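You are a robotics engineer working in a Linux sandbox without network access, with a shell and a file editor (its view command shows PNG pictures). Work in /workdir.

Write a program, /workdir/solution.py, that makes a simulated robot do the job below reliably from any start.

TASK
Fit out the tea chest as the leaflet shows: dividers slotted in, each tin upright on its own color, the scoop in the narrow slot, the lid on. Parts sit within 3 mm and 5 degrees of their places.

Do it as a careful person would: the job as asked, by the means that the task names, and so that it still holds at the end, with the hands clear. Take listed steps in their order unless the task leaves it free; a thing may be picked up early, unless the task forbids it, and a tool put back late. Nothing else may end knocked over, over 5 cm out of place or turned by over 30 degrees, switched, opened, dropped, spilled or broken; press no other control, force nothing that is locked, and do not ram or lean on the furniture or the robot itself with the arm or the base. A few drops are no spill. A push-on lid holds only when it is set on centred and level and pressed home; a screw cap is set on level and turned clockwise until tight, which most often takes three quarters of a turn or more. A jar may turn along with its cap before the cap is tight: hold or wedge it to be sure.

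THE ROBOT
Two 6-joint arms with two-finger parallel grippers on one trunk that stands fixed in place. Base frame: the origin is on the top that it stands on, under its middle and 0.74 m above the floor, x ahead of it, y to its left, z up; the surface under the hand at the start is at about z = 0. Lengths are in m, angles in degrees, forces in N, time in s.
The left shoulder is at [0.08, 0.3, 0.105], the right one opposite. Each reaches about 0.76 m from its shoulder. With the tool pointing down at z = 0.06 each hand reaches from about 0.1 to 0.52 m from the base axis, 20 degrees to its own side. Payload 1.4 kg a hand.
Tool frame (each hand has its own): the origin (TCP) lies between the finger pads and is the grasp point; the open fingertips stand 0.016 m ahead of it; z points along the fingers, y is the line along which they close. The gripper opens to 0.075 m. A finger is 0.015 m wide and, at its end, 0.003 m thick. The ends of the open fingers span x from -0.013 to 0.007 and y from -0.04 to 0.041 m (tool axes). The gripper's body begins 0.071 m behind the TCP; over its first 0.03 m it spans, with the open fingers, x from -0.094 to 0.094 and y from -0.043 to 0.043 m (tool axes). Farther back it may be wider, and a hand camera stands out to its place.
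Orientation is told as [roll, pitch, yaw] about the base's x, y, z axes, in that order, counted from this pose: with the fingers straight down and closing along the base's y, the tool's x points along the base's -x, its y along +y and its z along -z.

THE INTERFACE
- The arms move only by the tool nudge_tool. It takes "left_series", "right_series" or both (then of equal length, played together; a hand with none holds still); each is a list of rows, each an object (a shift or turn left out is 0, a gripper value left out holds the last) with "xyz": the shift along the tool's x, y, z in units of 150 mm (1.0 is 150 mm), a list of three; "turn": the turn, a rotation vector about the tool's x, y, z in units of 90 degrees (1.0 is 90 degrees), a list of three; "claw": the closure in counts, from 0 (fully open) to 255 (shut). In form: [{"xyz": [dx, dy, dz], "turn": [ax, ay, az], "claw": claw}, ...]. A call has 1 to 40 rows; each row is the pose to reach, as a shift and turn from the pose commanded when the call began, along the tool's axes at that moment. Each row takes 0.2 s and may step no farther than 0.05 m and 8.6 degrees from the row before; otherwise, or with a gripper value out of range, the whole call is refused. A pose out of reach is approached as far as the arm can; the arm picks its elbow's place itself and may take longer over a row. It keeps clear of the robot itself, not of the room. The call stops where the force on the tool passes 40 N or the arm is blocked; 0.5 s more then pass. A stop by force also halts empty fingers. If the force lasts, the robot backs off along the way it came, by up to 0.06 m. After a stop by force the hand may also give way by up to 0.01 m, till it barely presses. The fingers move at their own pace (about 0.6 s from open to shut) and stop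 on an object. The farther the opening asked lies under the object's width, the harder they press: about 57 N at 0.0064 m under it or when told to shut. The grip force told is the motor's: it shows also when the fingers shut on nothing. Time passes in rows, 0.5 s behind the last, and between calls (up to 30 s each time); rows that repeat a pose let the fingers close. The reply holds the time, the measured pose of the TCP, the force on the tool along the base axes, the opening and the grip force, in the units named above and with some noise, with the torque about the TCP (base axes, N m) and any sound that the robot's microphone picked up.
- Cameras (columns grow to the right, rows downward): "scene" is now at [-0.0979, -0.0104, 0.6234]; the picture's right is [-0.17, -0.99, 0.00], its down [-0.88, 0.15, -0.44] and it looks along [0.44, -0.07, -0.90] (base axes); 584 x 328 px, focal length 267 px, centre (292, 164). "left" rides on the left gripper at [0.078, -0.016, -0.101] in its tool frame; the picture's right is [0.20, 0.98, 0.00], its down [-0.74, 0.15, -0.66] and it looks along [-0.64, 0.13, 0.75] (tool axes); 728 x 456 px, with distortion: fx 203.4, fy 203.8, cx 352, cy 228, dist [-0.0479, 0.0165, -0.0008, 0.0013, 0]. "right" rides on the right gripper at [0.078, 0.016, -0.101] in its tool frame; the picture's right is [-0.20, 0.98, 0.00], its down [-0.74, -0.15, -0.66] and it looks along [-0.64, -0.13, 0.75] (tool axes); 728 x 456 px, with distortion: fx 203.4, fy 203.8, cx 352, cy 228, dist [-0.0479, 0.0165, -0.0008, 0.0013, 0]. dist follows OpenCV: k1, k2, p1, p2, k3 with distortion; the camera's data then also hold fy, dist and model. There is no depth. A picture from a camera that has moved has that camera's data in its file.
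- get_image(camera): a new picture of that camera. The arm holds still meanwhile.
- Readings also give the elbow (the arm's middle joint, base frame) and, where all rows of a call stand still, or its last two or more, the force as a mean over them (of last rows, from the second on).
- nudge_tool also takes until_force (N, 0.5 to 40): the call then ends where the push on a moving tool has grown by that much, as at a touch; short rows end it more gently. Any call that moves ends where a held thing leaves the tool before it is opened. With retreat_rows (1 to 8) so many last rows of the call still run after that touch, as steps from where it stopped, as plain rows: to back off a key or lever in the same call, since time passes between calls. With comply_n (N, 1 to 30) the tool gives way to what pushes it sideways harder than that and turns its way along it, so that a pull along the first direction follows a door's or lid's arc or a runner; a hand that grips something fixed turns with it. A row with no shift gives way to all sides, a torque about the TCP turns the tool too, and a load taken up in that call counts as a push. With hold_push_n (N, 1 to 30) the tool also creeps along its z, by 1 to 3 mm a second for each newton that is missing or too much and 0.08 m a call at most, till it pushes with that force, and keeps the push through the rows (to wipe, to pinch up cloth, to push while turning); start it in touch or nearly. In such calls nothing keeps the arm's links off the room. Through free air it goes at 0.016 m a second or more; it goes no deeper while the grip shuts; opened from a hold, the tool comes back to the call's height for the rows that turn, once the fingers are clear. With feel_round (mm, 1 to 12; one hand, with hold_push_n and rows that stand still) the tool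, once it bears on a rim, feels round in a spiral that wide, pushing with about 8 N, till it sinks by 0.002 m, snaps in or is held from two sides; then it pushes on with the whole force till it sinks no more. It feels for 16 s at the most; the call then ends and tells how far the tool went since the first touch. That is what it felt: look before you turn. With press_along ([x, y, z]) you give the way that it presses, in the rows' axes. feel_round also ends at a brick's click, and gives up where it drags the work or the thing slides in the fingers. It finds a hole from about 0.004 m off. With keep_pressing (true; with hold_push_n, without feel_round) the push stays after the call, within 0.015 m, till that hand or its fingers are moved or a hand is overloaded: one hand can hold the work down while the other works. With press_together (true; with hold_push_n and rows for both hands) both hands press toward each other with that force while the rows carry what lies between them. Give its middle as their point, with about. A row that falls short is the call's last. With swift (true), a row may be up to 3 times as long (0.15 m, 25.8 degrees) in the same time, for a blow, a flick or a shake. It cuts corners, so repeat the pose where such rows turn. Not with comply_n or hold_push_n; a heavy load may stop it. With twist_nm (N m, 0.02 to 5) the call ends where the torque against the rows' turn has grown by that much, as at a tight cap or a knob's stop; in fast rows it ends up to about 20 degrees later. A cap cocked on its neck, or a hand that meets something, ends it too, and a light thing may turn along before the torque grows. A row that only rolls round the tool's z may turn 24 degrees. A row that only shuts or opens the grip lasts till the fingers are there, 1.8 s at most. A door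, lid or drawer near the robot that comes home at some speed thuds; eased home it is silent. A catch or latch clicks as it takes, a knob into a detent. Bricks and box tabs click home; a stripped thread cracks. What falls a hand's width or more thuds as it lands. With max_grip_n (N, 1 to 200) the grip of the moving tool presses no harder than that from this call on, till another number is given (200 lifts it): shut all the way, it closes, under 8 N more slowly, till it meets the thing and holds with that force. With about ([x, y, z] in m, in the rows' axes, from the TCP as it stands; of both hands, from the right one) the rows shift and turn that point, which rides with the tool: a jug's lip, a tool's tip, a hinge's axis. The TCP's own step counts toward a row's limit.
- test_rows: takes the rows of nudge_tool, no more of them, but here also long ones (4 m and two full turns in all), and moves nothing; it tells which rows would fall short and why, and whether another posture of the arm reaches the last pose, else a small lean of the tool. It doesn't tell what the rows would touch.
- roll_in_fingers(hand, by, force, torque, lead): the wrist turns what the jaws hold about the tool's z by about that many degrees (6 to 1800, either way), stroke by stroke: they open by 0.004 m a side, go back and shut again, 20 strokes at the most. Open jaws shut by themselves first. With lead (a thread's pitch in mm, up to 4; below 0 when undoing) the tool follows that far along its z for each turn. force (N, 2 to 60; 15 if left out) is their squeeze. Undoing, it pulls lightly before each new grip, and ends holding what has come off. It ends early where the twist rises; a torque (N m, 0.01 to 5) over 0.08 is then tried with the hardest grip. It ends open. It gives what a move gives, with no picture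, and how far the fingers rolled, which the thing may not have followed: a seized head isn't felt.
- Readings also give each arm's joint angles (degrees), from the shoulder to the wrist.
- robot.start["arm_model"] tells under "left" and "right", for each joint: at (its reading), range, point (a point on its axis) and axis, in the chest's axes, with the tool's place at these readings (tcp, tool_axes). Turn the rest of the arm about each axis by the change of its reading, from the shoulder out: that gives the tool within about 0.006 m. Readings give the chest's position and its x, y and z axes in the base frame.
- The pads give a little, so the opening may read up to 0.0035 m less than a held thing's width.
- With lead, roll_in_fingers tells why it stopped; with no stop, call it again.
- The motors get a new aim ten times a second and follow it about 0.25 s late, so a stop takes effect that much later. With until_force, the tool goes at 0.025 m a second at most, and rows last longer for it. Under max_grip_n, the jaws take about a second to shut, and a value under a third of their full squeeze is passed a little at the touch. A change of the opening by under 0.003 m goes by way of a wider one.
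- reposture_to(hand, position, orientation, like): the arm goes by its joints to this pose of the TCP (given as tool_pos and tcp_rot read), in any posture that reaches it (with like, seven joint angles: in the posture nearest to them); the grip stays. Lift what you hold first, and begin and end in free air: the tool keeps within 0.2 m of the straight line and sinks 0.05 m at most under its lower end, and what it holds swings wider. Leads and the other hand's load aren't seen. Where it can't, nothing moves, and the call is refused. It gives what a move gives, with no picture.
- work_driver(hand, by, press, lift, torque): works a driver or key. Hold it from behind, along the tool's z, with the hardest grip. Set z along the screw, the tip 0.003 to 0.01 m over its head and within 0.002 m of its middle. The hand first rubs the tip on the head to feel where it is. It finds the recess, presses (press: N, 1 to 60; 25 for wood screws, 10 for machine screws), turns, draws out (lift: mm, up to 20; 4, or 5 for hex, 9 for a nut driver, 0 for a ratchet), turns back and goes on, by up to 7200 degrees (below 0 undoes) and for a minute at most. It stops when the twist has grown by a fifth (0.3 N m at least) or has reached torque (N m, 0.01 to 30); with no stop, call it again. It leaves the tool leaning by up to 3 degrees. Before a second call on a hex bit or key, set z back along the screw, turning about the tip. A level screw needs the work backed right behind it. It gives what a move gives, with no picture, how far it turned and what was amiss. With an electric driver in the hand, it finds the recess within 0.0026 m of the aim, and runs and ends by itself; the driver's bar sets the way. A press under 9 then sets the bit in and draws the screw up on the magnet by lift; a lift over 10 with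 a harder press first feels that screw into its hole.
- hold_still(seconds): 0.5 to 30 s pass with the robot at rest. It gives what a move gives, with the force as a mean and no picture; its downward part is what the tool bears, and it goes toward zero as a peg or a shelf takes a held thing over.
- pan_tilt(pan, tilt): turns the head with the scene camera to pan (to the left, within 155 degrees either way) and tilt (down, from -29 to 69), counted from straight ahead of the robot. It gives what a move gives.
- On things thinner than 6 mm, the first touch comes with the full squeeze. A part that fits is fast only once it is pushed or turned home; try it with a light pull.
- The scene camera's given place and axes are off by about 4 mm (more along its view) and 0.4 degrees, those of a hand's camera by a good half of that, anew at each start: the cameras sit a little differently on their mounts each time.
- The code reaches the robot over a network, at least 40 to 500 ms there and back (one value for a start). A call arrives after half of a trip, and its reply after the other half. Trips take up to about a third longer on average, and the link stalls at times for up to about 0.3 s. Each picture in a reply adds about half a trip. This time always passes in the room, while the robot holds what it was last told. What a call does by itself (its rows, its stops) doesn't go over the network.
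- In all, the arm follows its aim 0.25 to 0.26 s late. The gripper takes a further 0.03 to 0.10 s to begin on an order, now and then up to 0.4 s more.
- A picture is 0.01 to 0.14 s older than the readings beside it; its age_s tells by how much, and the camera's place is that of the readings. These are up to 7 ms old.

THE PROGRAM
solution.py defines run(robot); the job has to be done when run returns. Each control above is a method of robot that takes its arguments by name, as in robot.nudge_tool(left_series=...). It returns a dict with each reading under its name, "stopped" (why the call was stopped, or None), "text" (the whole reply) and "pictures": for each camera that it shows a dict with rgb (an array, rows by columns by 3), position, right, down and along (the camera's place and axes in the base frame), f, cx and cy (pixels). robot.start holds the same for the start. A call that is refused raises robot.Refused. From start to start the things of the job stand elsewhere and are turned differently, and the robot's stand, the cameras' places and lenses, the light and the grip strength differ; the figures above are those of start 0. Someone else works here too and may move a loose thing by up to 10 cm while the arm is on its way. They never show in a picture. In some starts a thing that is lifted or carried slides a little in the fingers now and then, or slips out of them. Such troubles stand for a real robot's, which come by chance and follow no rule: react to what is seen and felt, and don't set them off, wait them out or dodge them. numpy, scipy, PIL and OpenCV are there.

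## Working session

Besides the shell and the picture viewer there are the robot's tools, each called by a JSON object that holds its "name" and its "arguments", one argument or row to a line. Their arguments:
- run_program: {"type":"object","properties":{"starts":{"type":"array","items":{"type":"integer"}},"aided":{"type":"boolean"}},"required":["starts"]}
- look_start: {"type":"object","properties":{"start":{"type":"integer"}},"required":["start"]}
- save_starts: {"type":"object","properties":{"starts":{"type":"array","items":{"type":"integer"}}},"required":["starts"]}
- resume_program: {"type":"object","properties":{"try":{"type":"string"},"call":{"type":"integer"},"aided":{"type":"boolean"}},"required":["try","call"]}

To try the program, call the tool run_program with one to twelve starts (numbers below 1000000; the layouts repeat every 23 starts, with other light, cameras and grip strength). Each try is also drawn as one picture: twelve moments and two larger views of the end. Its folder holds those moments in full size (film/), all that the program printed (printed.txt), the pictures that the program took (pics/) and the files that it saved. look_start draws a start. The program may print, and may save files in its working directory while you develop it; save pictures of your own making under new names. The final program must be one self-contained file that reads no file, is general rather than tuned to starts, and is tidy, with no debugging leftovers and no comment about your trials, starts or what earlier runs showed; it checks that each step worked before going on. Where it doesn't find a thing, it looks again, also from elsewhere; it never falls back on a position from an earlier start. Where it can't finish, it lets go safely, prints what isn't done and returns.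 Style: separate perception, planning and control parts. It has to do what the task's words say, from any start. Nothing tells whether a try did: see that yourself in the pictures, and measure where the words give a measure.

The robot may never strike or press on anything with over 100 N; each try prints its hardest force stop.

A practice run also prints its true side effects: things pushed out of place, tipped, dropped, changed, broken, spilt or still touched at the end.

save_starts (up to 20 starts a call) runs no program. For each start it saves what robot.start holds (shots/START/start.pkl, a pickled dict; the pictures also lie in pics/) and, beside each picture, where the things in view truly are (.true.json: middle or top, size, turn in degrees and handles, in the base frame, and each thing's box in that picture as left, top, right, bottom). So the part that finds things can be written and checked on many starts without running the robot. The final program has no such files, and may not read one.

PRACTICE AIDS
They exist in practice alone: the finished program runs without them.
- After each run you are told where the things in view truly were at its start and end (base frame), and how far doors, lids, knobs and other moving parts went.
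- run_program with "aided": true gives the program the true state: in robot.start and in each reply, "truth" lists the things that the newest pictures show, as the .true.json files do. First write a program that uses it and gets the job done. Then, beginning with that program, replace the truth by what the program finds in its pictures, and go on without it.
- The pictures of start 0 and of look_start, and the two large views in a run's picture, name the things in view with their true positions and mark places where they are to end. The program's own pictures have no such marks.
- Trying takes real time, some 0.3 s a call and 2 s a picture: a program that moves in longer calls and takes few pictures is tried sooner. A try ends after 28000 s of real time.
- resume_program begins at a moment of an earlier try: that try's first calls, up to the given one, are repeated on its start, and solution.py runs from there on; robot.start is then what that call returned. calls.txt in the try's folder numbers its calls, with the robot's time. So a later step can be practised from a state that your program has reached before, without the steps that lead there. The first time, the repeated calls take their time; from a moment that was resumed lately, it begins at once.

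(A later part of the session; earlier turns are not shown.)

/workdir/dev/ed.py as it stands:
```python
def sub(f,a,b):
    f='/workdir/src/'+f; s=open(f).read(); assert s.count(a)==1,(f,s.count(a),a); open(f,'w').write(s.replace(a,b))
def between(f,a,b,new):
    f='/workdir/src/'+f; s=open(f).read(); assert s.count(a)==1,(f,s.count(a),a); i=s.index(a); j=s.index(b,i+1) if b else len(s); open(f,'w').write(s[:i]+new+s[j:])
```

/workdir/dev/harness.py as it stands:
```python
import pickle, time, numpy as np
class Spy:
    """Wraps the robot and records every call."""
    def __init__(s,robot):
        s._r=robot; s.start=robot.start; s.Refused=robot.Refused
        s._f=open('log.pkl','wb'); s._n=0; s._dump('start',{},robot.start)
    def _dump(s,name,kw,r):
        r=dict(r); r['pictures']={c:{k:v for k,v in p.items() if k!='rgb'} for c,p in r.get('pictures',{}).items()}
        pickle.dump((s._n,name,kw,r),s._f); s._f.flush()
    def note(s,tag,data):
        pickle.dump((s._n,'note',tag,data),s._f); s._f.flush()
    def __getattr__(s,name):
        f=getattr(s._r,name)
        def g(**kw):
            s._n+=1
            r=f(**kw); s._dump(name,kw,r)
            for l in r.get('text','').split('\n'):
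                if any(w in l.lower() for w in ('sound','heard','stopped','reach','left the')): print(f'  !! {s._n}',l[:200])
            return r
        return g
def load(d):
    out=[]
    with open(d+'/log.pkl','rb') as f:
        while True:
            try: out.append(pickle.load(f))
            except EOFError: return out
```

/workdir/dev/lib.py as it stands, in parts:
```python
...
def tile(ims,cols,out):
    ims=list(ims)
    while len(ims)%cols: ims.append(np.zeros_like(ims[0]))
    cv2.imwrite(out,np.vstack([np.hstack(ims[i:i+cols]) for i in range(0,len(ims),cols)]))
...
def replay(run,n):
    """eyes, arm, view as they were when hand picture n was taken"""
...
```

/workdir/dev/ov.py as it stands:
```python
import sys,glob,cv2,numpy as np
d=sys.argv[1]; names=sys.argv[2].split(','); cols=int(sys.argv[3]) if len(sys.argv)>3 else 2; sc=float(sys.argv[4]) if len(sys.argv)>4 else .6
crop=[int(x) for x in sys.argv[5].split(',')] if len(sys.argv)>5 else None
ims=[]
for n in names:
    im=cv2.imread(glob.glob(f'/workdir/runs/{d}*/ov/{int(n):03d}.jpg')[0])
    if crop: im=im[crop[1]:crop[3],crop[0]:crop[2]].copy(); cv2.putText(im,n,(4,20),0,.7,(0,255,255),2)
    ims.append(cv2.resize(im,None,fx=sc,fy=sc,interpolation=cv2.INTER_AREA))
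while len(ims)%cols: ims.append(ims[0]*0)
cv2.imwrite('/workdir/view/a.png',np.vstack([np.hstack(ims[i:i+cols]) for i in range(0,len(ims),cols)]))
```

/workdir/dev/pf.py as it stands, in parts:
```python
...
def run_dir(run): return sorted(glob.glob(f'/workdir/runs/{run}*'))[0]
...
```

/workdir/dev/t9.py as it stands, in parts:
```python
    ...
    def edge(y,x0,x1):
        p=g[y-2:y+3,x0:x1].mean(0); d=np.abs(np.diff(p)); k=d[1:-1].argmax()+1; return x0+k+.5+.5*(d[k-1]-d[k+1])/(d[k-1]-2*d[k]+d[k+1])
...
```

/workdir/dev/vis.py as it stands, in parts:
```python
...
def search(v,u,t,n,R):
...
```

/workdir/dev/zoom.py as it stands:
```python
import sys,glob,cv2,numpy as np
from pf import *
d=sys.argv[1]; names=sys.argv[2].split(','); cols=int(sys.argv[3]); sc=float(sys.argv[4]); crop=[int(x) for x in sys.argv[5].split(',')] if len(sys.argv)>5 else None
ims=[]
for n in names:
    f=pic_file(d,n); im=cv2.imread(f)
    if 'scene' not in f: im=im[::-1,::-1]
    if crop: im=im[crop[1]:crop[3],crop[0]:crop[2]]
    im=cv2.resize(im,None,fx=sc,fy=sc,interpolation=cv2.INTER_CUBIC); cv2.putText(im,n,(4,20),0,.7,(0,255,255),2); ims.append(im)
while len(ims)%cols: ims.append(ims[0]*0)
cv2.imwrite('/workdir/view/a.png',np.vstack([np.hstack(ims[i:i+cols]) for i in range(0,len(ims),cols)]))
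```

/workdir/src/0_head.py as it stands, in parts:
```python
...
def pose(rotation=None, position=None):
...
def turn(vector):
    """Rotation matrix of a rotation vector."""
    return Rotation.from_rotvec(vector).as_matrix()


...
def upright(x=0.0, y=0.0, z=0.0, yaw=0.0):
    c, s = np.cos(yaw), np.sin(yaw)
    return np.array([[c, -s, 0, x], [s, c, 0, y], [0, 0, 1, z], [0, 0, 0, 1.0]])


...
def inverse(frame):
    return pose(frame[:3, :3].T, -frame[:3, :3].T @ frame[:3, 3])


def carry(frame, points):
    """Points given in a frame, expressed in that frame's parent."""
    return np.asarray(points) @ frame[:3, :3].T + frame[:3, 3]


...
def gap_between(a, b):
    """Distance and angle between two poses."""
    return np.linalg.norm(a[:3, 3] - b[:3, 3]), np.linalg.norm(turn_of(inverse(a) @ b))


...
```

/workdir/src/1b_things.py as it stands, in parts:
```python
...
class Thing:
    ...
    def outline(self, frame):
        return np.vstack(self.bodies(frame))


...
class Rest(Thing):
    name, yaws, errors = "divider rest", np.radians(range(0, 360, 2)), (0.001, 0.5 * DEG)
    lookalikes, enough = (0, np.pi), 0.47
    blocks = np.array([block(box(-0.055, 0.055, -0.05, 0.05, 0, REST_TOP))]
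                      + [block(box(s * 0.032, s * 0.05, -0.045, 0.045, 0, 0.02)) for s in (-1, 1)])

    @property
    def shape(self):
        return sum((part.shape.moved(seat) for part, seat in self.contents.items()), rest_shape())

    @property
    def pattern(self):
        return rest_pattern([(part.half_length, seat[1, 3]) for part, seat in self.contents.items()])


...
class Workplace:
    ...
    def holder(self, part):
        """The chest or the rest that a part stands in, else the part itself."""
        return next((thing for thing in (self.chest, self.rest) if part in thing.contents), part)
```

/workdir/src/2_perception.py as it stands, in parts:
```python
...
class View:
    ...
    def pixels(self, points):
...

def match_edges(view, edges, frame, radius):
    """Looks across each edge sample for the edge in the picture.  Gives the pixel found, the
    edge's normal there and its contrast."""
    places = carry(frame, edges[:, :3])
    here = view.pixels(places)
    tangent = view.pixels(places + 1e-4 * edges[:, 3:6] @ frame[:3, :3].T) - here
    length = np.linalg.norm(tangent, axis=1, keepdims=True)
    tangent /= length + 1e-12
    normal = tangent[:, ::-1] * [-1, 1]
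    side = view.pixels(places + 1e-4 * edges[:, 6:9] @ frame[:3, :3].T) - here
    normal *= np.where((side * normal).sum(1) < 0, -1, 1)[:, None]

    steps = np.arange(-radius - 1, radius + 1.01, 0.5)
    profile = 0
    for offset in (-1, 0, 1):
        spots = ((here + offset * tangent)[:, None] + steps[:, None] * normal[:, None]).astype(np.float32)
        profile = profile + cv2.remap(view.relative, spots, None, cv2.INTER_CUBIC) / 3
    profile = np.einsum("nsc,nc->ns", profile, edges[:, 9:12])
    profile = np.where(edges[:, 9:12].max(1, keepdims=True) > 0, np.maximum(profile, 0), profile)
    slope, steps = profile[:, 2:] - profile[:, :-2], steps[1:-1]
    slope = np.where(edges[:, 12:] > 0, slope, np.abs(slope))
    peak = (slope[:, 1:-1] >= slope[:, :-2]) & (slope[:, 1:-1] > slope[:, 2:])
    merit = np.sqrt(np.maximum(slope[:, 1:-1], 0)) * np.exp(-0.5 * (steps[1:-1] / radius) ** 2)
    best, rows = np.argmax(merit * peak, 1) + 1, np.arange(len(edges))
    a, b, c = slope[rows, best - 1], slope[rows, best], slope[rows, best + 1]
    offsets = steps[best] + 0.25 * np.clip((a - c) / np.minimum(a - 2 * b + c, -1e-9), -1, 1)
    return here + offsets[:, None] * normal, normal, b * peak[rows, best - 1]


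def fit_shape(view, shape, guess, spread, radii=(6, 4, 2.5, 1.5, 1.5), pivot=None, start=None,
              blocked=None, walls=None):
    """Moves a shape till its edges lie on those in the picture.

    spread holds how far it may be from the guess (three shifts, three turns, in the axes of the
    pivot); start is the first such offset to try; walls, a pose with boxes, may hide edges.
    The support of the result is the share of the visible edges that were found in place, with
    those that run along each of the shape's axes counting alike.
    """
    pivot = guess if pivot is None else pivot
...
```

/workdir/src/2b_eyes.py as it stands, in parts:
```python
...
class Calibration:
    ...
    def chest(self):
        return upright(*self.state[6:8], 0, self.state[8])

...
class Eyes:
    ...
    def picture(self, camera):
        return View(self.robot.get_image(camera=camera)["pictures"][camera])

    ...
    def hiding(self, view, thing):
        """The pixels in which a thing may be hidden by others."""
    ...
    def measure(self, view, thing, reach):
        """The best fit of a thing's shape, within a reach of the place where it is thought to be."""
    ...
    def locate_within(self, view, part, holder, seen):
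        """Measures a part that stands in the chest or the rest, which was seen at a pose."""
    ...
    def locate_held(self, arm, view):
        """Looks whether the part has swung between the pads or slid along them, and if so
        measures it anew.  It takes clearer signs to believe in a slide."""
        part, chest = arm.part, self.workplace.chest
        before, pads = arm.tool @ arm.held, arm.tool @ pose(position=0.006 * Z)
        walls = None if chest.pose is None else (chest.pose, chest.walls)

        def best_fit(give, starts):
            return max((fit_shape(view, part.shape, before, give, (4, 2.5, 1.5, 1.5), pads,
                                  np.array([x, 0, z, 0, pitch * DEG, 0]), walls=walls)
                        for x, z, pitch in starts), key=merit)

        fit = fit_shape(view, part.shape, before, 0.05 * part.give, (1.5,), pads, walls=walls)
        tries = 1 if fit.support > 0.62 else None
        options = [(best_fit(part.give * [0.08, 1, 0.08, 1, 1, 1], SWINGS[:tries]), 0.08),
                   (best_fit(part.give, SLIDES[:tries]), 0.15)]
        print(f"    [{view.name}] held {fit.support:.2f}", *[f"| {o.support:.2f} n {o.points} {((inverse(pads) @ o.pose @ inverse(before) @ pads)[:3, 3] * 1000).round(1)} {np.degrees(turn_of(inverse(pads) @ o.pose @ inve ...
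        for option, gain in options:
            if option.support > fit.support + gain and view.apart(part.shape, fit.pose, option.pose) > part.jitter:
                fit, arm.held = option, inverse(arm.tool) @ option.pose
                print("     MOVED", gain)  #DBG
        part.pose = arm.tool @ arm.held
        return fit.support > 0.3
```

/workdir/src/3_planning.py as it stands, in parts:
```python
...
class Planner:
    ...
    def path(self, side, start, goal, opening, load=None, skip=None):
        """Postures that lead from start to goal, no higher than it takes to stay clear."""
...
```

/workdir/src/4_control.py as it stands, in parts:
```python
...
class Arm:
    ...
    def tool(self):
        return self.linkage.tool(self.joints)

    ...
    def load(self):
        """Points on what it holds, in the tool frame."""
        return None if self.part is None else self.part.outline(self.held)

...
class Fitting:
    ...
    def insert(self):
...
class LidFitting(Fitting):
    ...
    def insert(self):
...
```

View /workdir/view/a.png

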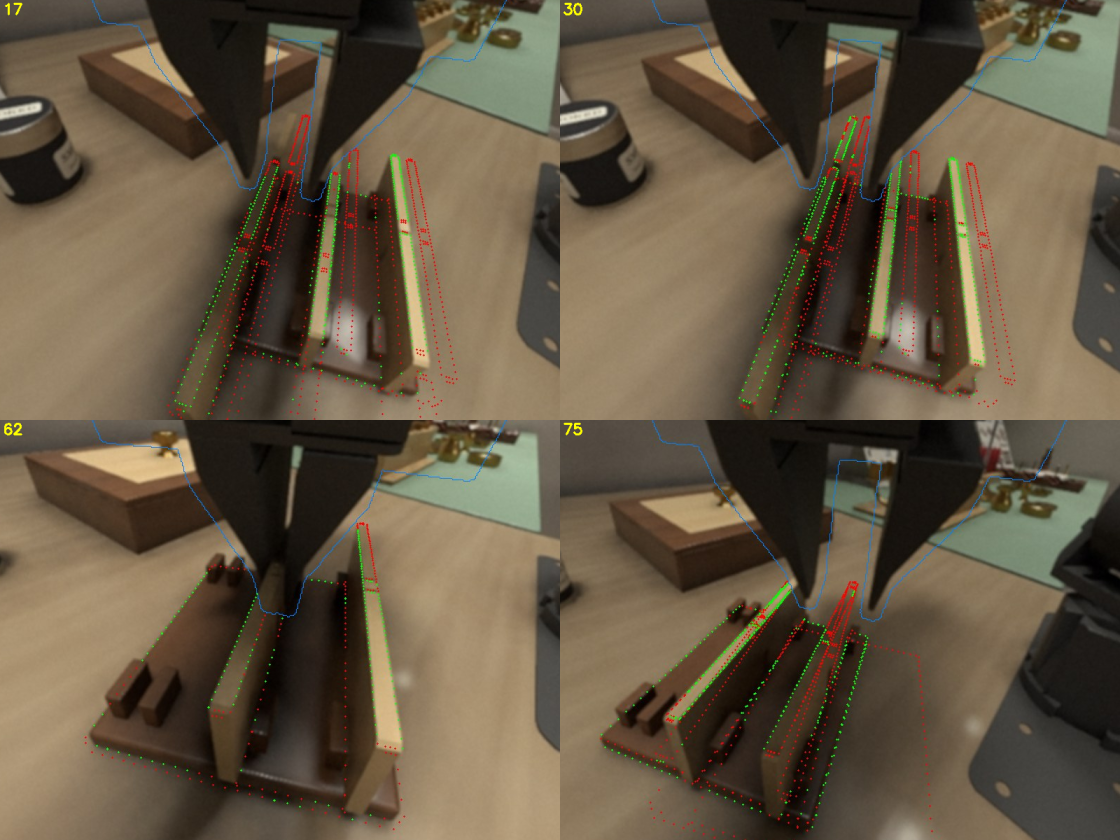

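```bash
cd /workdir; cat dev/t20.py; cat dev/lib.py; cat dev/pf.py; ls runs | tr '\n' ' '; for r in runs/02*; do echo -n "$r:$(ls $r/ov/*.pkl 2>/dev/null | wc -l) "; done
```

```text
"""per-line statistics of a thing's edges over recorded views"""
from lib import *
import re,collections
def views_of(name,runs,least=.5):
    for run in runs:
        tr=open(run_dir(run)+'/trace.txt').read(); best={}
        for n,s in re.findall(r'\[(\d+)\] %s r[\d.]+ sup ([\d.]+)'%name,tr): best[int(n)]=max(best.get(int(n),0),float(s))
        for n,s in best.items():
            if s>least:
                try: yield run,n,replay(run,n)
                except Exception as e: print(run,n,e)
def groups(e):
    g=np.r_[0,np.cumsum((np.abs(np.diff(e[:,3:9],axis=0)).sum(1)>1e-6)|(np.linalg.norm(np.diff(e[:,:3],axis=0),axis=1)>.0052)|(np.linalg.norm(np.cross(np.diff(e[:,:3],axis=0),e[1:,3:6]),axis=1)>1e-5))]
    return g
if __name__=='__main__':
    name=sys.argv[1]; runs=sys.argv[2:]; S=collections.defaultdict(list); sups=[]
    for run,n,(eyes,arm,v) in views_of(name,runs):
        w=eyes.workplace; th=next(t for t in (w.chest,w.rest,*w.parts) if t.name==name)
        if th.pose is None: continue
        f=max((eyes.measure(v,th,r) for r in (0,.04)),key=merit); sups.append(f.support); sh=th.shape; e=sh.edges; g=groups(e); T=f.pose
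        ok=~hidden_by(sh.solids,e[:,:3],carry(inverse(T),v.pose[:3,3]))&v.shows(carry(T,e[:,:3]),eyes.hiding(v,th))
        fo,no,c=match_edges(v,e,T,2.5); u=v.pixels(carry(T,e[:,:3])); r=((fo-u)*no).sum(1)
        sc=np.abs(((v.pixels(carry(T,e[:,:3]+1e-3*e[:,6:9]))-u)*no).sum(1))
        for k in np.unique(g[ok]):
            m=(g==k); key=(tuple((e[m][:,:3].mean(0)*1000).round(1)),'xyz'[np.abs(e[m][0,3:6]).argmax()],tuple(e[m][0,6:9].round()+0)); m&=ok
            S[key]+=list(zip(r[m],c[m],sc[m]))
    print(len(sups),'views support',np.percentile(sups,[0,10,50,90]).round(2))
    for key in sorted(S,key=lambda k:(k[0][2],k[1],k[0])):
        a=np.array(S[key]); good=a[:,1]>.03
        if len(a)>25: print(np.array(key[0]),key[1],np.array(key[2]),'n',len(a),'agree %.2f'%(good&(np.abs(a[:,0])<.7)).mean(),'contrast %.2f'%np.median(a[:,1]),'res px %.2f'%np.median(a[good,0]),'px/mm %.1f'%np.median(a[:,2]))
"""dev: load the src parts as one module namespace"""
import glob, sys, types, pickle, json
sys.path.insert(0,'/workdir/dev')
def source(): return ''.join(l for f in sorted(glob.glob('/workdir/src/*.py')) for l in open(f) if '#DBG' not in l)
_ns={}
for _f in sorted(glob.glob('/workdir/src/*.py')): exec(compile(open(_f).read(),_f,'exec'),globals())
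from harness import load
from pf import pic_file, names, run_dir
np.set_printoptions(precision=3,suppress=True,linewidth=200)
def read_pose(r,h): return pose(Rotation.from_euler('xyz',r[h+'_tcp_rot'],degrees=True).as_matrix()@TOOL_DOWN,r[h+'_tool_pos'])
def true_pose(t): return upright(t['centre'][0],t['centre'][1],t['foot_top_z'][0],t['yaw']*DEG)
def run_views(d):
    L=load(d); fs=[f for f in sorted(glob.glob(d+'/pics/*.png'),key=lambda f:int(f.split('/')[-1].split('_')[0])) if not f.split('/')[-1].startswith('000_')]
    out=[]; last=None; i=0
    for n,name,kw,r in L:
        if name=='note': continue
        if 'left_tool_pos' in r: last=r
        if name=='get_image':
            c=kw['camera']; p=dict(r['pictures'][c]); p['rgb']=cv2.imread(fs[i])[:,:,::-1].copy(); v=View(p); v.name=fs[i].split('/')[-1][:-4]; v.cam=c; v.state=last; v.truth=r.get('truth'); v.pic=p; v.n=n
            if c!='scene': v.tool=read_pose(last,c); v.block_hand(v.tool,last[c+'_width'])
            out.append(v); i+=1
    return out
def overlay(v,items,scale=2,crop=None,blocked=None,gamma=1.0):
    im=(255*(v.pic['rgb'][:,:,::-1]/255.)**gamma).astype(np.uint8); im=cv2.resize(im,None,fx=scale,fy=scale,interpolation=cv2.INTER_CUBIC)
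    b=v.blocked if blocked is None else blocked
    cs,_=cv2.findContours(cv2.resize(b,im.shape[1::-1],interpolation=cv2.INTER_NEAREST),cv2.RETR_LIST,cv2.CHAIN_APPROX_SIMPLE); cv2.drawContours(im,cs,-1,(255,128,0),1)
    allp=[]
    for shape,T in items:
        e=shape.edges[~hidden_by(shape.solids,shape.edges[:,:3],carry(inverse(T),v.pose[:3,3]))]; e=np.vstack([e,lump_outlines(v,shape,T)]); e=e[v.shows(carry(T,e[:,:3]),b)]
        if not len(e): continue
        f,n,c=match_edges(v,e,T,1.5); u=v.pixels(carry(T,e[:,:3])); r=((u-f)*n).sum(1); allp.append(u)
        for p,x,k in zip(u,r,c):
            x0,y0=((p+0.5)*scale-0.5).round().astype(int); cv2.circle(im,(int(x0),int(y0)),1+(scale>3),(0,255,0) if abs(x)<0.7 and k>0.03 else (0,0,255),-1)
    if crop and allp:
        u=np.vstack(allp); c=(u.min(0)+u.max(0))/2; x0=int(np.clip(c[0]-crop[0]/2,0,v.size[0]-crop[0])*scale); y0=int(np.clip(c[1]-crop[1]/2,0,v.size[1]-crop[1])*scale); im=im[y0:y0+int(crop[1]*scale),x0:x0+int(crop[0]*scale)]
    elif crop: im=im[:int(crop[1]*scale),:int(crop[0]*scale)]
    im=im[::-1,::-1].copy() if v.cam!='scene' else im.copy()
    cv2.putText(im,v.name,(4,14),0,0.5,(0,255,255)); return im
def tile(ims,cols,out):
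    ims=list(ims)
    while len(ims)%cols: ims.append(np.zeros_like(ims[0]))
    cv2.imwrite(out,np.vstack([np.hstack(ims[i:i+cols]) for i in range(0,len(ims),cols)]))
def shot(i,c):
    s=pickle.load(open(f'/workdir/shots/{i}/start.pkl','rb')); v=View(s['pictures'][c]); v.pic=s['pictures'][c]; v.cam=c; v.name=f'{i}{c}'; v.state=s
    v.truth=json.load(open(f'/workdir/shots/{i}/pics/000_{c}.true.json'))['things']
    if c!='scene': v.tool=read_pose(s,c)
    return v
def multi(v,shape,guess,spread,n=12,seed=0,**kw):
    rng=np.random.default_rng(seed); best=None
    for k in range(n):
        f=fit_shape(v,shape,guess,spread,start=rng.normal(size=6)*np.array(spread)*0.6*(k>0),**kw)
        if best is None or f.points>best.points: best=f
    return best
def all_things(i):
    out=[]
    for c in ('scene','left','right'):
        for t in json.load(open(f'/workdir/shots/{i}/pics/000_{c}.true.json'))['things']:
            if not any(u['name']==t['name'] and u['centre']==t['centre'] for u in out): out.append(t)
    return out
def fill_truth(w,things):
    names={'tea chest':w.chest,'tea scoop':w.scoop,'tea chest lid':w.lid}
    for t in w.tins: names[t.name.replace(' tin',' tea tin')]=t
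    for t in things:
        if t['name'] in names: names[t['name']].move_to(true_pose(t))
        if t['name']=='long divider': w.rest.move_to(true_pose(t)@inverse(upright(0,REST_PITCH,REST_TOP)))
        if t['name']=='leaflet' and abs(t['centre'][1])<0.4 and not w.leaflets: w.leaflets=[Leaflet()]; w.leaflets[0].pose=upright(t['centre'][0]-0.0965,t['centre'][1])

def replay(run,n):
    """eyes, arm, view as they were when hand picture n was taken"""
    d=run_dir(run)
    eyes,side,p=pickle.load(open(f'{d}/ov/{n:03d}.pkl','rb')); arm=eyes.arms[side]
    p['rgb']=cv2.imread(pic_file(run,n))[:,:,::-1].copy()
    for a,b in zip(eyes.workplace.parts,Workplace().parts):
        for k,x in b.__dict__.items():
            if k not in('pose','contents'): setattr(a,k,x)
    v=View(p); v.pic=p; v.cam=arm.name; v.name=f'{run}:{n}'; v.items=[]; v.pose=arm.tool@eyes.mounts[side]; v.block_hand(arm.tool,arm.width)
    return eyes,arm,v
import glob,os
def run_dir(run): return sorted(glob.glob(f'/workdir/runs/{run}*'))[0]
def names(run): return sorted(int(os.path.basename(f)[:-4]) for f in glob.glob(run_dir(run)+'/ov/*.pkl'))
def pic_file(run,n):
    fs=[f for f in glob.glob(run_dir(run)+'/pics/*.png') if 'scene' not in f and not os.path.basename(f).startswith('000_')]
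    fs.sort(key=lambda f:int(os.path.basename(f).split('_')[0]))
    return fs[names(run).index(int(n))]
003_start8 004_start8 005_start8 006_start8 007_start8 008_start0 008_start1 009_start23 009_start24 009_start25 009_start26 009_start27 009_start28 009_start29 009_start30 009_start31 009_start32 009_start33 009_start34 010_start35 010_start36 010_start37 010_start38 010_start39 010_start40 010_start41 010_start42 010_start43 010_start44 010_start45 011_start8 012_start3 012_start8 013_start3 014_start3 015_start3 015_start5 016_start3 016_start5 017_start5 018_start0 018_start5 019_start5 020_start1 020_start13 020_start5 020_start9 021_start46 021_start51 021_start55 021_start59 022_start46 022_start55 023_start46 023_start55 024_start46 024_start55 025_start46 025_start55 026_start1 026_start2 026_start3 026_start4 runs/020_start1:48 runs/020_start13:119 runs/020_start5:44 runs/020_start9:120 runs/021_start46:20 runs/021_start51:81 runs/021_start55:236 runs/021_start59:135 runs/022_start46:88 runs/022_start55:88 runs/023_start46:0 runs/023_start55:0 runs/024_start46:80 runs/024_start55:4 runs/025_start46:77 runs/025_start55:77 runs/026_start1:245 runs/026_start2:37 runs/026_start3:163 runs/026_start4:37 
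```

```bash
cd /workdir; cat > dev/bench_make.py <<'E'
"""collects (view, thing, pose) cases from recorded runs"""
from lib import *
import re,collections
runs=sys.argv[2:]; cases=[]; rng=np.random.default_rng(0)
for run in runs:
    tr=open(run_dir(run)+'/trace.txt').read(); got=collections.defaultdict(dict)
    for n,name,s,d in re.findall(r'\[(\d+)\] ([a-z ]+?) r0 sup ([\d.]+) n \d+ d \[([^\]]*)\]',tr):
        if float(s)>.3 and np.linalg.norm(np.array(d.split(),float))<4: got[name][int(n)]='r0'
    for n,name,s in re.findall(r'\[(\d+)\] ([a-z ]+?) within sup ([\d.]+)',tr):
        if float(s)>.3: got[name+' within'][int(n)]='within'
    held=[int(n) for n in re.findall(r'\[(\d+)\] held ',tr)]
    if run.startswith('026'): got['held']={n:'held' for n in held}
    for name,ns in got.items():
        ns=list(ns); cap={'chest':14,'held':60,'divider rest':10}.get(name,4)
        if len(ns)>cap: ns=sorted(rng.choice(ns,cap,replace=False))
        for n in ns:
            try: eyes,arm,v=replay(run,n)
            except Exception as e: print(run,n,e); continue
            w=eyes.workplace; kind=got[name][n]
            try:
                if kind=='held': th=arm.part; T=arm.tool@arm.held
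                else:
                    th=next(t for t in (w.chest,w.rest,*w.parts) if t.name==name.replace(' within',''))
                    if kind=='r0': T=eyes.measure(v,th,0).pose
                    else:
                        h=w.holder(th)
                        if h is th: continue
                        fr=max((eyes.measure(v,h,r) for r in (0,.04)),key=merit).pose; T=fr@inverse(h.pose)@th.pose; T=(T,fr)
            except Exception as e: print(run,n,name,repr(e)); continue
            cases.append((run,int(n),th.name,kind,T))
    print(run,len(cases),flush=True)
pickle.dump(cases,open(sys.argv[1],'wb'))
print(collections.Counter((c[2].split()[-1],c[3]) for c in cases))
E
cd dev; time python bench_make.py /tmp/bench.pkl 021_start46 021_start51 021_start55 021_start59 025_start46 025_start55 026_start1 026_start2 026_start3 026_start4 020_start1 020_start13 020_start5 020_start9 2>&1 | grep -v "^    \[" | tail -25
```

```text
021_start46 10
021_start51 62
021_start55 105
021_start59 164
025_start46 190
025_start55 216
026_start1 337
026_start2 390
026_start3 503
026_start4 537
020_start1 568
020_start13 588
020_start5 618
020_start9 646
Counter({('chest', 'r0'): 179, ('divider', 'within'): 117, ('divider', 'held'): 84, ('rest', 'r0'): 74, ('tin', 'held'): 66, ('tin', 'r0'): 62, ('tin', 'within'): 35, ('scoop', 'held'): 12, ('lid', 'r0'): 11, ('scoop', 'r0'): 6})
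real	2m46.365s
user	2m44.297s
sys	0m0.827s
```

```bash
cd /workdir; cat > dev/bench.py <<'E'
"""true and false supports over the recorded cases"""
from lib import *
import collections, io, contextlib, multiprocessing as mp
cases=pickle.load(open('/tmp/bench.pkl','rb'))
def one(i):
    run,n,name,kind,T=cases[i]; rng=np.random.default_rng(i)
    eyes,arm,v=replay(run,n); w=eyes.workplace; th=next(t for t in (w.chest,w.rest,*w.parts) if t.name==name)
    with contextlib.redirect_stdout(io.StringIO()):
        if kind=='r0':
            b=eyes.hiding(v,th); sh=th.shape; sp=[0.006]*3+[2*DEG]*3
            f=fit_shape(v,sh,T,sp,blocked=b); false=[]
            for k in range(4):
                a=rng.uniform(0,7); r=rng.uniform(.02,.09); g=fit_shape(v,sh,T@upright(r*np.cos(a),r*np.sin(a),0,rng.normal()*.3),sp,blocked=b)
                if gap_between(g.pose,f.pose)[0]>.008 and g.points>=20: false.append(g.support)
            return i,f.support,f.points,max(false,default=0),inverse(T)@f.pose
        if kind=='within':
            T,fr=T; h=w.holder(th); f=eyes.locate_within(v,th,h,fr); false=[]
            for d in ([0,0,.008],[0.006,0.006,.004],[-0.007,0.006,.012]):
                p=th.pose; th.pose=p@upright(*d); g=eyes.locate_within(v,th,h,fr); th.pose=p
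                false.append(g.support)
            return i,f.support,f.points,max(false),inverse(T)@f.pose
        held=arm.held.copy(); ok=eyes.locate_held(arm,v); e=inverse(held)@arm.held
        pads=arm.tool@pose(position=0.006*Z); walls=None if w.chest.pose is None else (w.chest.pose,w.chest.walls)
        kw={'lenient':True} if 'lenient' in fit_shape.__code__.co_varnames else {}
        f=fit_shape(v,th.shape,arm.tool@arm.held,.05*th.give,(1.5,),pads,walls=walls,**kw)
        g=fit_shape(v,th.shape,pads@pose(turn([0,5*DEG,0]),[0,0,.003])@inverse(pads)@arm.tool@arm.held,.05*th.give,(1.5,),pads,walls=walls,**kw)
        return i,f.support,f.points,g.support,e
if __name__=='__main__':
    pick=sys.argv[1] if len(sys.argv)>1 else ''
    idx=[i for i,c in enumerate(cases) if any(p in c[2]+' '+c[3] for p in pick.split(','))]
    with mp.Pool(2) as P: R=P.map(one,idx,8)
    G=collections.defaultdict(list)
    for r in R: c=cases[r[0]]; G[c[2].split()[-1],c[3]].append(r)
    for k in sorted(G):
        g=G[k]; t=np.array([r[1] for r in g]); f=np.array([r[3] for r in g]); d=np.array([np.linalg.norm(r[4][:3,3]) for r in g])*1000
        print(f'{k[0]:8s}{k[1]:7s} n {len(g):3d} true',np.percentile(t,[0,5,25,50]).round(2),'false',np.percentile(f,[50,90,100]).round(2),'shift',np.percentile(d,[50,90,100]).round(1),'worst',[(cases[r[0]][0][:3]+cases[r[0]][0][9:],cases[r[0]][1]) for r in sorted(g,key=lambda r:r[1])[:3]])
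    pickle.dump(R,open('/tmp/bench_out.pkl','wb'))
E
cd dev; export OMP_NUM_THREADS=1 OPENBLAS_NUM_THREADS=1; time python bench.py | cut -c1-220; cp /tmp/bench_out.pkl /tmp/bench_out0.pkl
```

```text
chest   r0      n 179 true [0.   0.56 0.7  0.78] false [0.12 0.22 0.64] shift [0. 0. 3.] worst [('0209', 294), ('0205', 73), ('0201', 36)]
divider held    n  84 true [0.22 0.23 0.37 0.79] false [0.42 0.56 0.75] shift [0.  0.  2.7] worst [('0262', 63), ('0262', 37), ('0262', 84)]
divider within  n 117 true [0.4  0.49 0.67 0.75] false [0.53 0.79 0.99] shift [0.2 0.6 1. ] worst [('0264', 92), ('0264', 107), ('0264', 173)]
lid     r0      n  11 true [0.84 0.85 0.88 0.92] false [0.26 0.46 0.47] shift [0. 0. 0.] worst [('0209', 70), ('0209', 96), ('0209', 121)]
rest    r0      n  74 true [0.38 0.5  0.61 0.74] false [0.11 0.2  0.48] shift [0.  0.  0.7] worst [('0264', 124), ('0264', 141), ('02555', 18)]
scoop   held    n  12 true [0.41 0.44 0.47 0.5 ] false [0.39 0.45 0.46] shift [0.  0.6 1.7] worst [('0261', 634), ('0261', 632), ('0261', 572)]
scoop   r0      n   6 true [0.63 0.64 0.67 0.71] false [0. 0. 0.] shift [0.4 1.1 1.3] worst [('0261', 561), ('02159', 326), ('02159', 284)]
tin     held    n  66 true [0.32 0.48 0.6  0.69] false [0.25 0.34 0.37] shift [0.  0.  5.4] worst [('0261', 460), ('0261', 360), ('0261', 462)]
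tin     r0      n  62 true [0.52 0.66 0.72 0.79] false [0.   0.   0.31] shift [0.  0.1 0.2] worst [('0263', 136), ('0263', 111), ('02159', 139)]
tin     within  n  35 true [0.   0.36 0.5  0.59] false [0.23 0.33 0.44] shift [0.9 1.9 2.7] worst [('0261', 285), ('0261', 212), ('0263', 275)]
real	1m3.860s
user	1m54.725s
sys	0m4.455s
```

```bash
cd /workdir; python - <<'E'
import sys; sys.path.insert(0,'dev')
from ed import *
between('2_perception.py','def match_edges(','def fit_shape(','''def match_edges(view, edges, frame, radius, lenient=False):
    """Looks across each edge sample for the edge in the picture.  Gives the pixel found, the
    edge's normal there, and its contrast as it would be in full light.  A lenient search also
    takes a change of any colour, either way, for an edge."""
    places = carry(frame, edges[:, :3])
    here = view.pixels(places)
    tangent = view.pixels(places + 1e-4 * edges[:, 3:6] @ frame[:3, :3].T) - here
    length = np.linalg.norm(tangent, axis=1, keepdims=True)
    tangent /= length + 1e-12
    normal = tangent[:, ::-1] * [-1, 1]
    side = view.pixels(places + 1e-4 * edges[:, 6:9] @ frame[:3, :3].T) - here
    normal *= np.where((side * normal).sum(1) < 0, -1, 1)[:, None]

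    steps = np.arange(-radius - 1, radius + 1.01, 0.5)
    colours = 0
    for offset in (-1, 0, 1):
        spots = ((here + offset * tangent)[:, None] + steps[:, None] * normal[:, None]).astype(np.float32)
        colours = colours + cv2.remap(view.relative, spots, None, cv2.INTER_CUBIC) / 3
    profile = np.einsum("nsc,nc->ns", colours, edges[:, 9:12])
    profile = np.where(edges[:, 9:12].max(1, keepdims=True) > 0, np.maximum(profile, 0), profile)
    change = np.sqrt(np.square(colours[:, 2:] - colours[:, :-2]).mean(2))
    slope = np.where(edges[:, 12:] > 0, profile[:, 2:] - profile[:, :-2], change)
    slope, steps = np.maximum(slope, LEN * lenient * change), steps[1:-1]
    peak = (slope[:, 1:-1] >= slope[:, :-2]) & (slope[:, 1:-1] > slope[:, 2:])
    merit = np.sqrt(slope[:, 1:-1]) * np.exp(-0.5 * (steps[1:-1] / radius) ** 2)
    best, rows = np.argmax(merit * peak, 1) + 1, np.arange(len(edges))
    a, b, c = slope[rows, best - 1], slope[rows, best], slope[rows, best + 1]
    offsets = steps[best] + 0.25 * np.clip((a - c) / np.minimum(a - 2 * b + c, -1e-9), -1, 1)
    light = np.clip(EPS + (1 - EPS) * colours[rows, best + 1].mean(1), EPS, 1)
    return here + offsets[:, None] * normal, normal, b * peak[rows, best - 1] / light


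import os  #DBG
EPS, LEN = float(os.environ.get("EPS", 0.2)), float(os.environ.get("LEN", 0.6))  #DBG
ALL = int(os.environ.get("ALL", 0))  #DBG


''')
sub('2_perception.py','''              blocked=None, walls=None):''','''              blocked=None, walls=None, lenient=False):''')
sub('2_perception.py','match_edges(view, edges, frame, radius)\n        trust','match_edges(view, edges, frame, radius, lenient or ALL)\n        trust')
sub('2b_eyes.py','''np.array([x, 0, z, 0, pitch * DEG, 0]), walls=walls)''','''np.array([x, 0, z, 0, pitch * DEG, 0]), walls=walls, lenient=True)''')
sub('2b_eyes.py','''0.05 * part.give, (1.5,), pads, walls=walls)''','''0.05 * part.give, (1.5,), pads, walls=walls, lenient=True)''')
E
cd dev; export OMP_NUM_THREADS=1 OPENBLAS_NUM_THREADS=1; python bench.py | cut -c1-130; echo; ALL=1 python bench.py r0,within| cut -c1-130
```

```text
chest   r0      n 179 true [0.   0.58 0.73 0.8 ] false [0.15 0.24 0.65] shift [0. 0. 3.] worst [('0209', 294), ('0205', 73), ('020
divider held    n  84 true [0.43 0.48 0.59 0.83] false [0.52 0.59 0.76] shift [0.  0.  2.7] worst [('0262', 84), ('0262', 98), ('0
divider within  n 117 true [0.48 0.54 0.67 0.76] false [0.54 0.83 0.99] shift [0.2 0.7 1.2] worst [('0264', 107), ('0264', 92), ('
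lid     r0      n  11 true [0.86 0.87 0.9  0.93] false [0.24 0.47 0.47] shift [0. 0. 0.] worst [('0209', 70), ('0209', 96), ('0209
rest    r0      n  74 true [0.43 0.53 0.63 0.76] false [0.14 0.25 0.49] shift [0.  0.1 1.6] worst [('0264', 124), ('0264', 141), (
scoop   held    n  12 true [0.51 0.53 0.57 0.6 ] false [0.45 0.52 0.53] shift [0.  0.2 0.7] worst [('0261', 632), ('0261', 572), (
scoop   r0      n   6 true [0.65 0.66 0.67 0.72] false [0. 0. 0.] shift [0.3 1.1 1.5] worst [('0261', 561), ('02159', 284), ('0215
tin     held    n  66 true [0.59 0.69 0.8  0.84] false [0.35 0.43 0.57] shift [0.  0.  3.6] worst [('0261', 404), ('0261', 377), (
tin     r0      n  62 true [0.65 0.7  0.75 0.81] false [0.   0.23 0.31] shift [0.1 0.2 0.4] worst [('0263', 111), ('0263', 108), (
tin     within  n  35 true [0.   0.46 0.55 0.68] false [0.28 0.38 0.45] shift [1.  1.9 2.7] worst [('0261', 285), ('0263', 275), (

chest   r0      n 179 true [0.   0.66 0.8  0.85] false [0.2  0.3  0.67] shift [0.  0.1 3. ] worst [('0209', 294), ('0205', 73), ('
divider within  n 117 true [0.56 0.62 0.73 0.82] false [0.61 0.85 0.99] shift [0.2 0.7 1.2] worst [('0264', 30), ('0264', 107), ('
lid     r0      n  11 true [0.86 0.87 0.89 0.93] false [0.23 0.41 0.48] shift [0. 0. 0.] worst [('0209', 70), ('0209', 121), ('020
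rest    r0      n  74 true [0.53 0.59 0.71 0.79] false [0.18 0.29 0.6 ] shift [0.  0.2 1.8] worst [('0264', 124), ('02013', 50), (
scoop   r0      n   6 true [0.63 0.65 0.7  0.71] false [0.   0.12 0.23] shift [0.5 1.  1.2] worst [('0261', 561), ('02159', 326), 
tin     r0      n  62 true [0.77 0.81 0.88 0.91] false [0.   0.33 0.37] shift [0.6 2.2 3.4] worst [('02155', 421), ('0263', 222), 
tin     within  n  35 true [0.   0.66 0.81 0.87] false [0.47 0.64 0.68] shift [1.  1.8 3. ] worst [('0261', 285), ('02151', 182), 
```

```bash
cd /workdir; python dev/zoom.py 026_start3 228,234,236,243 2 3.5 290,190,450,330
```

```text
(no output)
```

View /workdir/view/a.png

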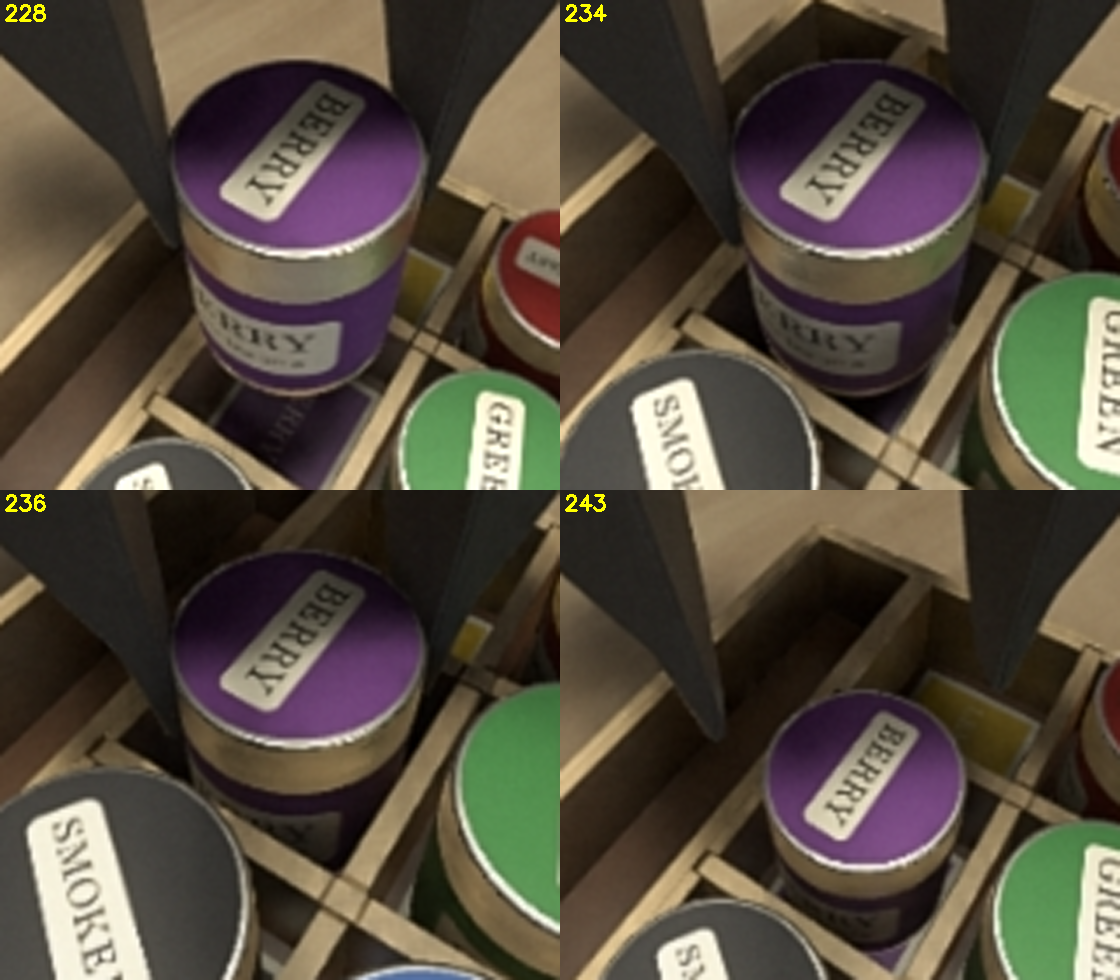

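```bash
cd /workdir; for r in runs/025* runs/026*; do grep -B1 "MOVED" $r/trace.txt | grep "held" | awk -v r=${r:5} '{print r, $0}' ; done | python -c "
import sys,re
for l in sys.stdin:
    m=re.findall(r'\| ([\d.]+) n (\d+) \[([^\]]*)\] \[([^\]]*)\]',l); s0=float(re.search(r'held ([\d.]+)',l).group(1))
    best=max(m,key=lambda x:float(x[0]))
    if float(best[0])-s0>.17: print(l[:24].split('[')[0],re.search(r'\[(\d+)\]',l).group(1),s0,'->',best)
" | head -50; grep -c "slipped" runs/02*/trace.txt
```

```text
025_start46      042 0.18 -> ('0.82', '80', ' 0.6 -0.  -0.3', '-0.   5.2 -0. ')
025_start46      058 0.17 -> ('0.93', '84', ' 0.4 -0.  -0.5', '-0.1  5.2  0. ')
025_start46      066 0.16 -> ('0.88', '75', '-1.8  0.  -1.1', '-0.   3.4  0. ')
025_start55      043 0.17 -> ('1.00', '82', ' 0.6  0.  -0.5', '-0.   5.3  0. ')
025_start55      063 0.15 -> ('0.86', '84', ' 0.6 -0.   3.2', '-0.  -1.8 -0. ')
025_start55      077 0.1 -> ('0.88', '78', ' 2.7 -0.   0.1', '-0.   7.5  0. ')
025_start55      142 0.15 -> ('0.94', '68', ' 0.7 -0.1 -1.2', ' 0.   5.1 -0. ')
026_start1      476 0.18 -> ('0.52', '42', '-3.8 -0.  -2.6', ' 0.   1.3 -0. ')
026_start1      570 0.33 -> ('0.61', '33', ' 6.6 -0.  -2.5', ' 0.   1.5 -0. ')
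026_start1      576 0.29 -> ('0.60', '33', ' 5.8 -0.  -0.3', ' 0.   3.3 -0. ')
026_start1      582 0.22 -> ('0.55', '28', ' 1.8 -0.  -2.8', '-0.  2. -0.')
026_start1      598 0.35 -> ('0.59', '29', '-0.6  0.  -3.3', ' 0.   0.9 -0. ')
026_start1      618 0.54 -> ('0.73', '39', '-0.2  0.  -3.5', '-0.  -2.1 -0. ')
026_start3      087 0.29 -> ('0.99', '74', ' 0.3  0.  -0.1', '0.  4.5 0. ')
026_start3      122 0.58 -> ('0.80', '41', ' 1.7 -0.  -2.2', '-0.   2.2  0. ')
026_start3      236 0.42 -> ('0.65', '32', ' 2.1  0.  -2.7', '-0.   2.8 -0. ')
026_start3      261 0.4 -> ('0.64', '34', ' 1.8  0.  -1.9', ' 0.   2.7 -0. ')
runs/020_start1/trace.txt:0
runs/020_start13/trace.txt:0
runs/020_start5/trace.txt:0
runs/020_start9/trace.txt:1
runs/021_start46/trace.txt:0
runs/021_start51/trace.txt:0
runs/021_start55/trace.txt:0
runs/021_start59/trace.txt:0
runs/022_start46/trace.txt:0
runs/022_start55/trace.txt:0
runs/023_start46/trace.txt:0
runs/023_start55/trace.txt:0
runs/024_start46/trace.txt:0
runs/024_start55/trace.txt:0
runs/025_start46/trace.txt:0
runs/025_start55/trace.txt:0
runs/026_start1/trace.txt:0
runs/026_start2/trace.txt:0
runs/026_start3/trace.txt:0
runs/026_start4/trace.txt:0
```

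```bash
cd /workdir; sed -n '/== scoop/,$p' runs/026_start1/trace.txt | grep -v "chest r0\|free vs" | cut -c1-150 | head -48; python dev/ov.py 026_start1 564,570,576,582 2 0.9 450,330,1050,900
```

```text
== scoop
  plan scoop -1 relay 6.13
    [511] scoop r0 sup 0.06 n 11 d [ 3.2 -0.2  0.6] [-0.   0.  -0.5]
    [511] scoop r0.04 sup 0.33 n 34 d [  2.1 -30.1   8.5] [ -4.8  -3.9 152.2]
    [511] scoop r0.13 sup 0.26 n 28 d [-78.7 -95.8  -8.2] [   2.2   -3.8 -101.8]
  SETBACK the scoop isn't where it was
  find 516 {'sco': np.float64(0.88)}
  find 523 {'sco': np.float64(0.88)}
  find 525 {}
  plan scoop -1 relay 6.33
  !! 526 left hand out of reach, approached as far as the arm can: row 1 (row 1: joint 4 at its end (1 is at the shoulder); short by 0.007 m and 1.0 d
  SETBACK the left arm was stopped: out of reach
  plan scoop -1 relay 6.33
  !! 528 left hand out of reach, approached as far as the arm can: row 1 (row 1: joint 4 at its end (1 is at the shoulder); short by 0.005 m and 0.0 d
  SETBACK the left arm was stopped: out of reach
  plan scoop -1 relay 6.33
  !! 530 left hand out of reach, approached as far as the arm can: row 1 (row 1: joint 4 at its end (1 is at the shoulder); short by 0.005 m and 1.0 d
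  SETBACK the left arm was stopped: out of reach
  plan scoop -1 relay 6.33
  !! 532 left hand out of reach, approached as far as the arm can: row 1 (row 1: joint 4 at its end (1 is at the shoulder); short by 0.004 m and 1.0 d
  SETBACK the left arm was stopped: out of reach
  plan scoop -1 relay 6.33
    [536] scoop r0 sup 0.01 n 1 d [-2.1 -2.2 -0.1] [ 0.  -0.   0.3]
    [536] scoop r0.04 sup 0.28 n 39 d [-22.9 -21.2   1.8] [  0.7  -1.  -21.9]
    [536] scoop r0.13 sup 0.32 n 38 d [ 35.3 -99.8   8.5] [  0.6  -0.3 116. ]
  SETBACK the scoop isn't where it was
  find 541 {'sco': np.float64(0.88)}
  find 548 {'sco': np.float64(0.88)}
  find 550 {'sco': np.float64(0.88)}
  find 552 {'sco': np.float64(0.88)}
  find 554 {}
  plan scoop 1  2.49
    [556] scoop r0 sup 0.69 n 85 d [-2.   4.2 -4.3] [ 1.   3.6 -0.9]
    [556] scoop r0.04 sup 0.72 n 97 d [1.8 5.6 6.2] [1.3 1.1 0.2]
    [558] scoop r0 sup 0.74 n 98 d [ 0.4 -0.7  3.9] [-3.  -0.6 -0.1]
    [561] scoop r0 sup 0.61 n 35 d [ 1.  -1.   2.7] [-4.3 -0.6 -1.3]
    [561] scoop r0.04 sup 0.65 n 35 d [-5.  -0.2  5.1] [-1.2  1.4 -1.2]
    [561] scoop r0.13 sup 0.65 n 35 d [-5.  -0.2  5.1] [-1.2  1.4 -1.2]
  width 0.0133 held vs plan [-8.8 -1.2 -0.6] [ 0.1 -0.1  2.3] [  79.   -6.  135.   51.    0. -105.]
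  plan scoop 1  3.72
  seat [ -6.  20. 104.  56.  -0. -26.]
    [564] held 0.35 | 0.43 n 22 [-0.2 -0.  -0.1] [ 0.   1.5 -0. ] | 0.51 n 26 [ 2.3 -0.  -5.2] [ 0.  -5.1 -0. ]
     MOVED 0.15
    [566] held 0.55 | 0.61 n 31 [-0.1 -0.  -0. ] [ 0.  -0.2 -0. ] | 0.61 n 34 [ 6.2 -0.  -0.7] [ 0.  -1.2 -0. ]
    [568] held 0.51 | 0.59 n 30 [-0.1 -0.   0. ] [ 0.  -0.6 -0. ] | 0.62 n 35 [ 6.2 -0.   0.1] [ 0.  -0.6 -0. ]
   line [-0.69 -0.07 -0.87] [-0.09  0.07  0.15] top -0.8 chest [390.4 191.3] -162.0
    [570] held 0.33 | 0.55 n 28 [ 0.2 -0.  -0. ] [ 0.   3.8 -0. ] | 0.61 n 33 [ 6.6 -0.  -2.5] [ 0.   1.5 -0. ]
     MOVED 0.08
```

View /workdir/view/a.png

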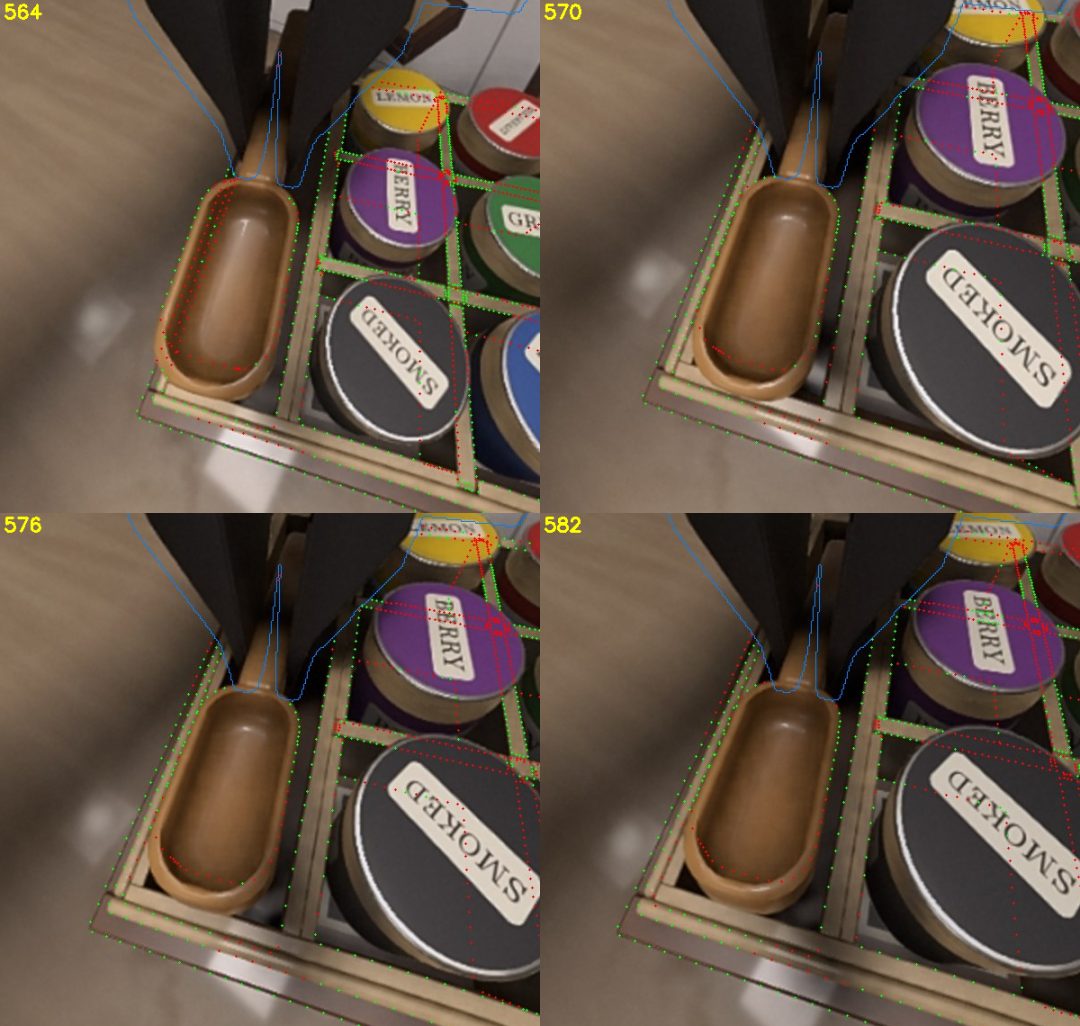

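```bash
cd /workdir; python - <<'E'
import sys; sys.path.insert(0,'dev')
from lib import *
ims=[]
for run,n in (('026_start1',556),('026_start1',558),('026_start1',561),('026_start2',20),('021_start59',284),('021_start59',326)):
    eyes,arm,v=replay(run,n); s=eyes.workplace.scoop
    u=v.pixels(s.outline(s.pose)); c=(u.min(0)+u.max(0))/2; h=max(np.ptp(u,axis=0).max()/2+20,60)
    M=np.array([[-250/h,0,250+c[0]*250/h],[0,-250/h,250+c[1]*250/h]])
    im=cv2.warpAffine(v.pic['rgb'][:,:,::-1],M,(500,500),flags=cv2.INTER_CUBIC); cv2.putText(im,f'{run} {n}',(4,16),0,.5,(0,255,255)); ims.append(im)
tile(ims,3,'view/a.png')
E
```

```text
(no output)
```

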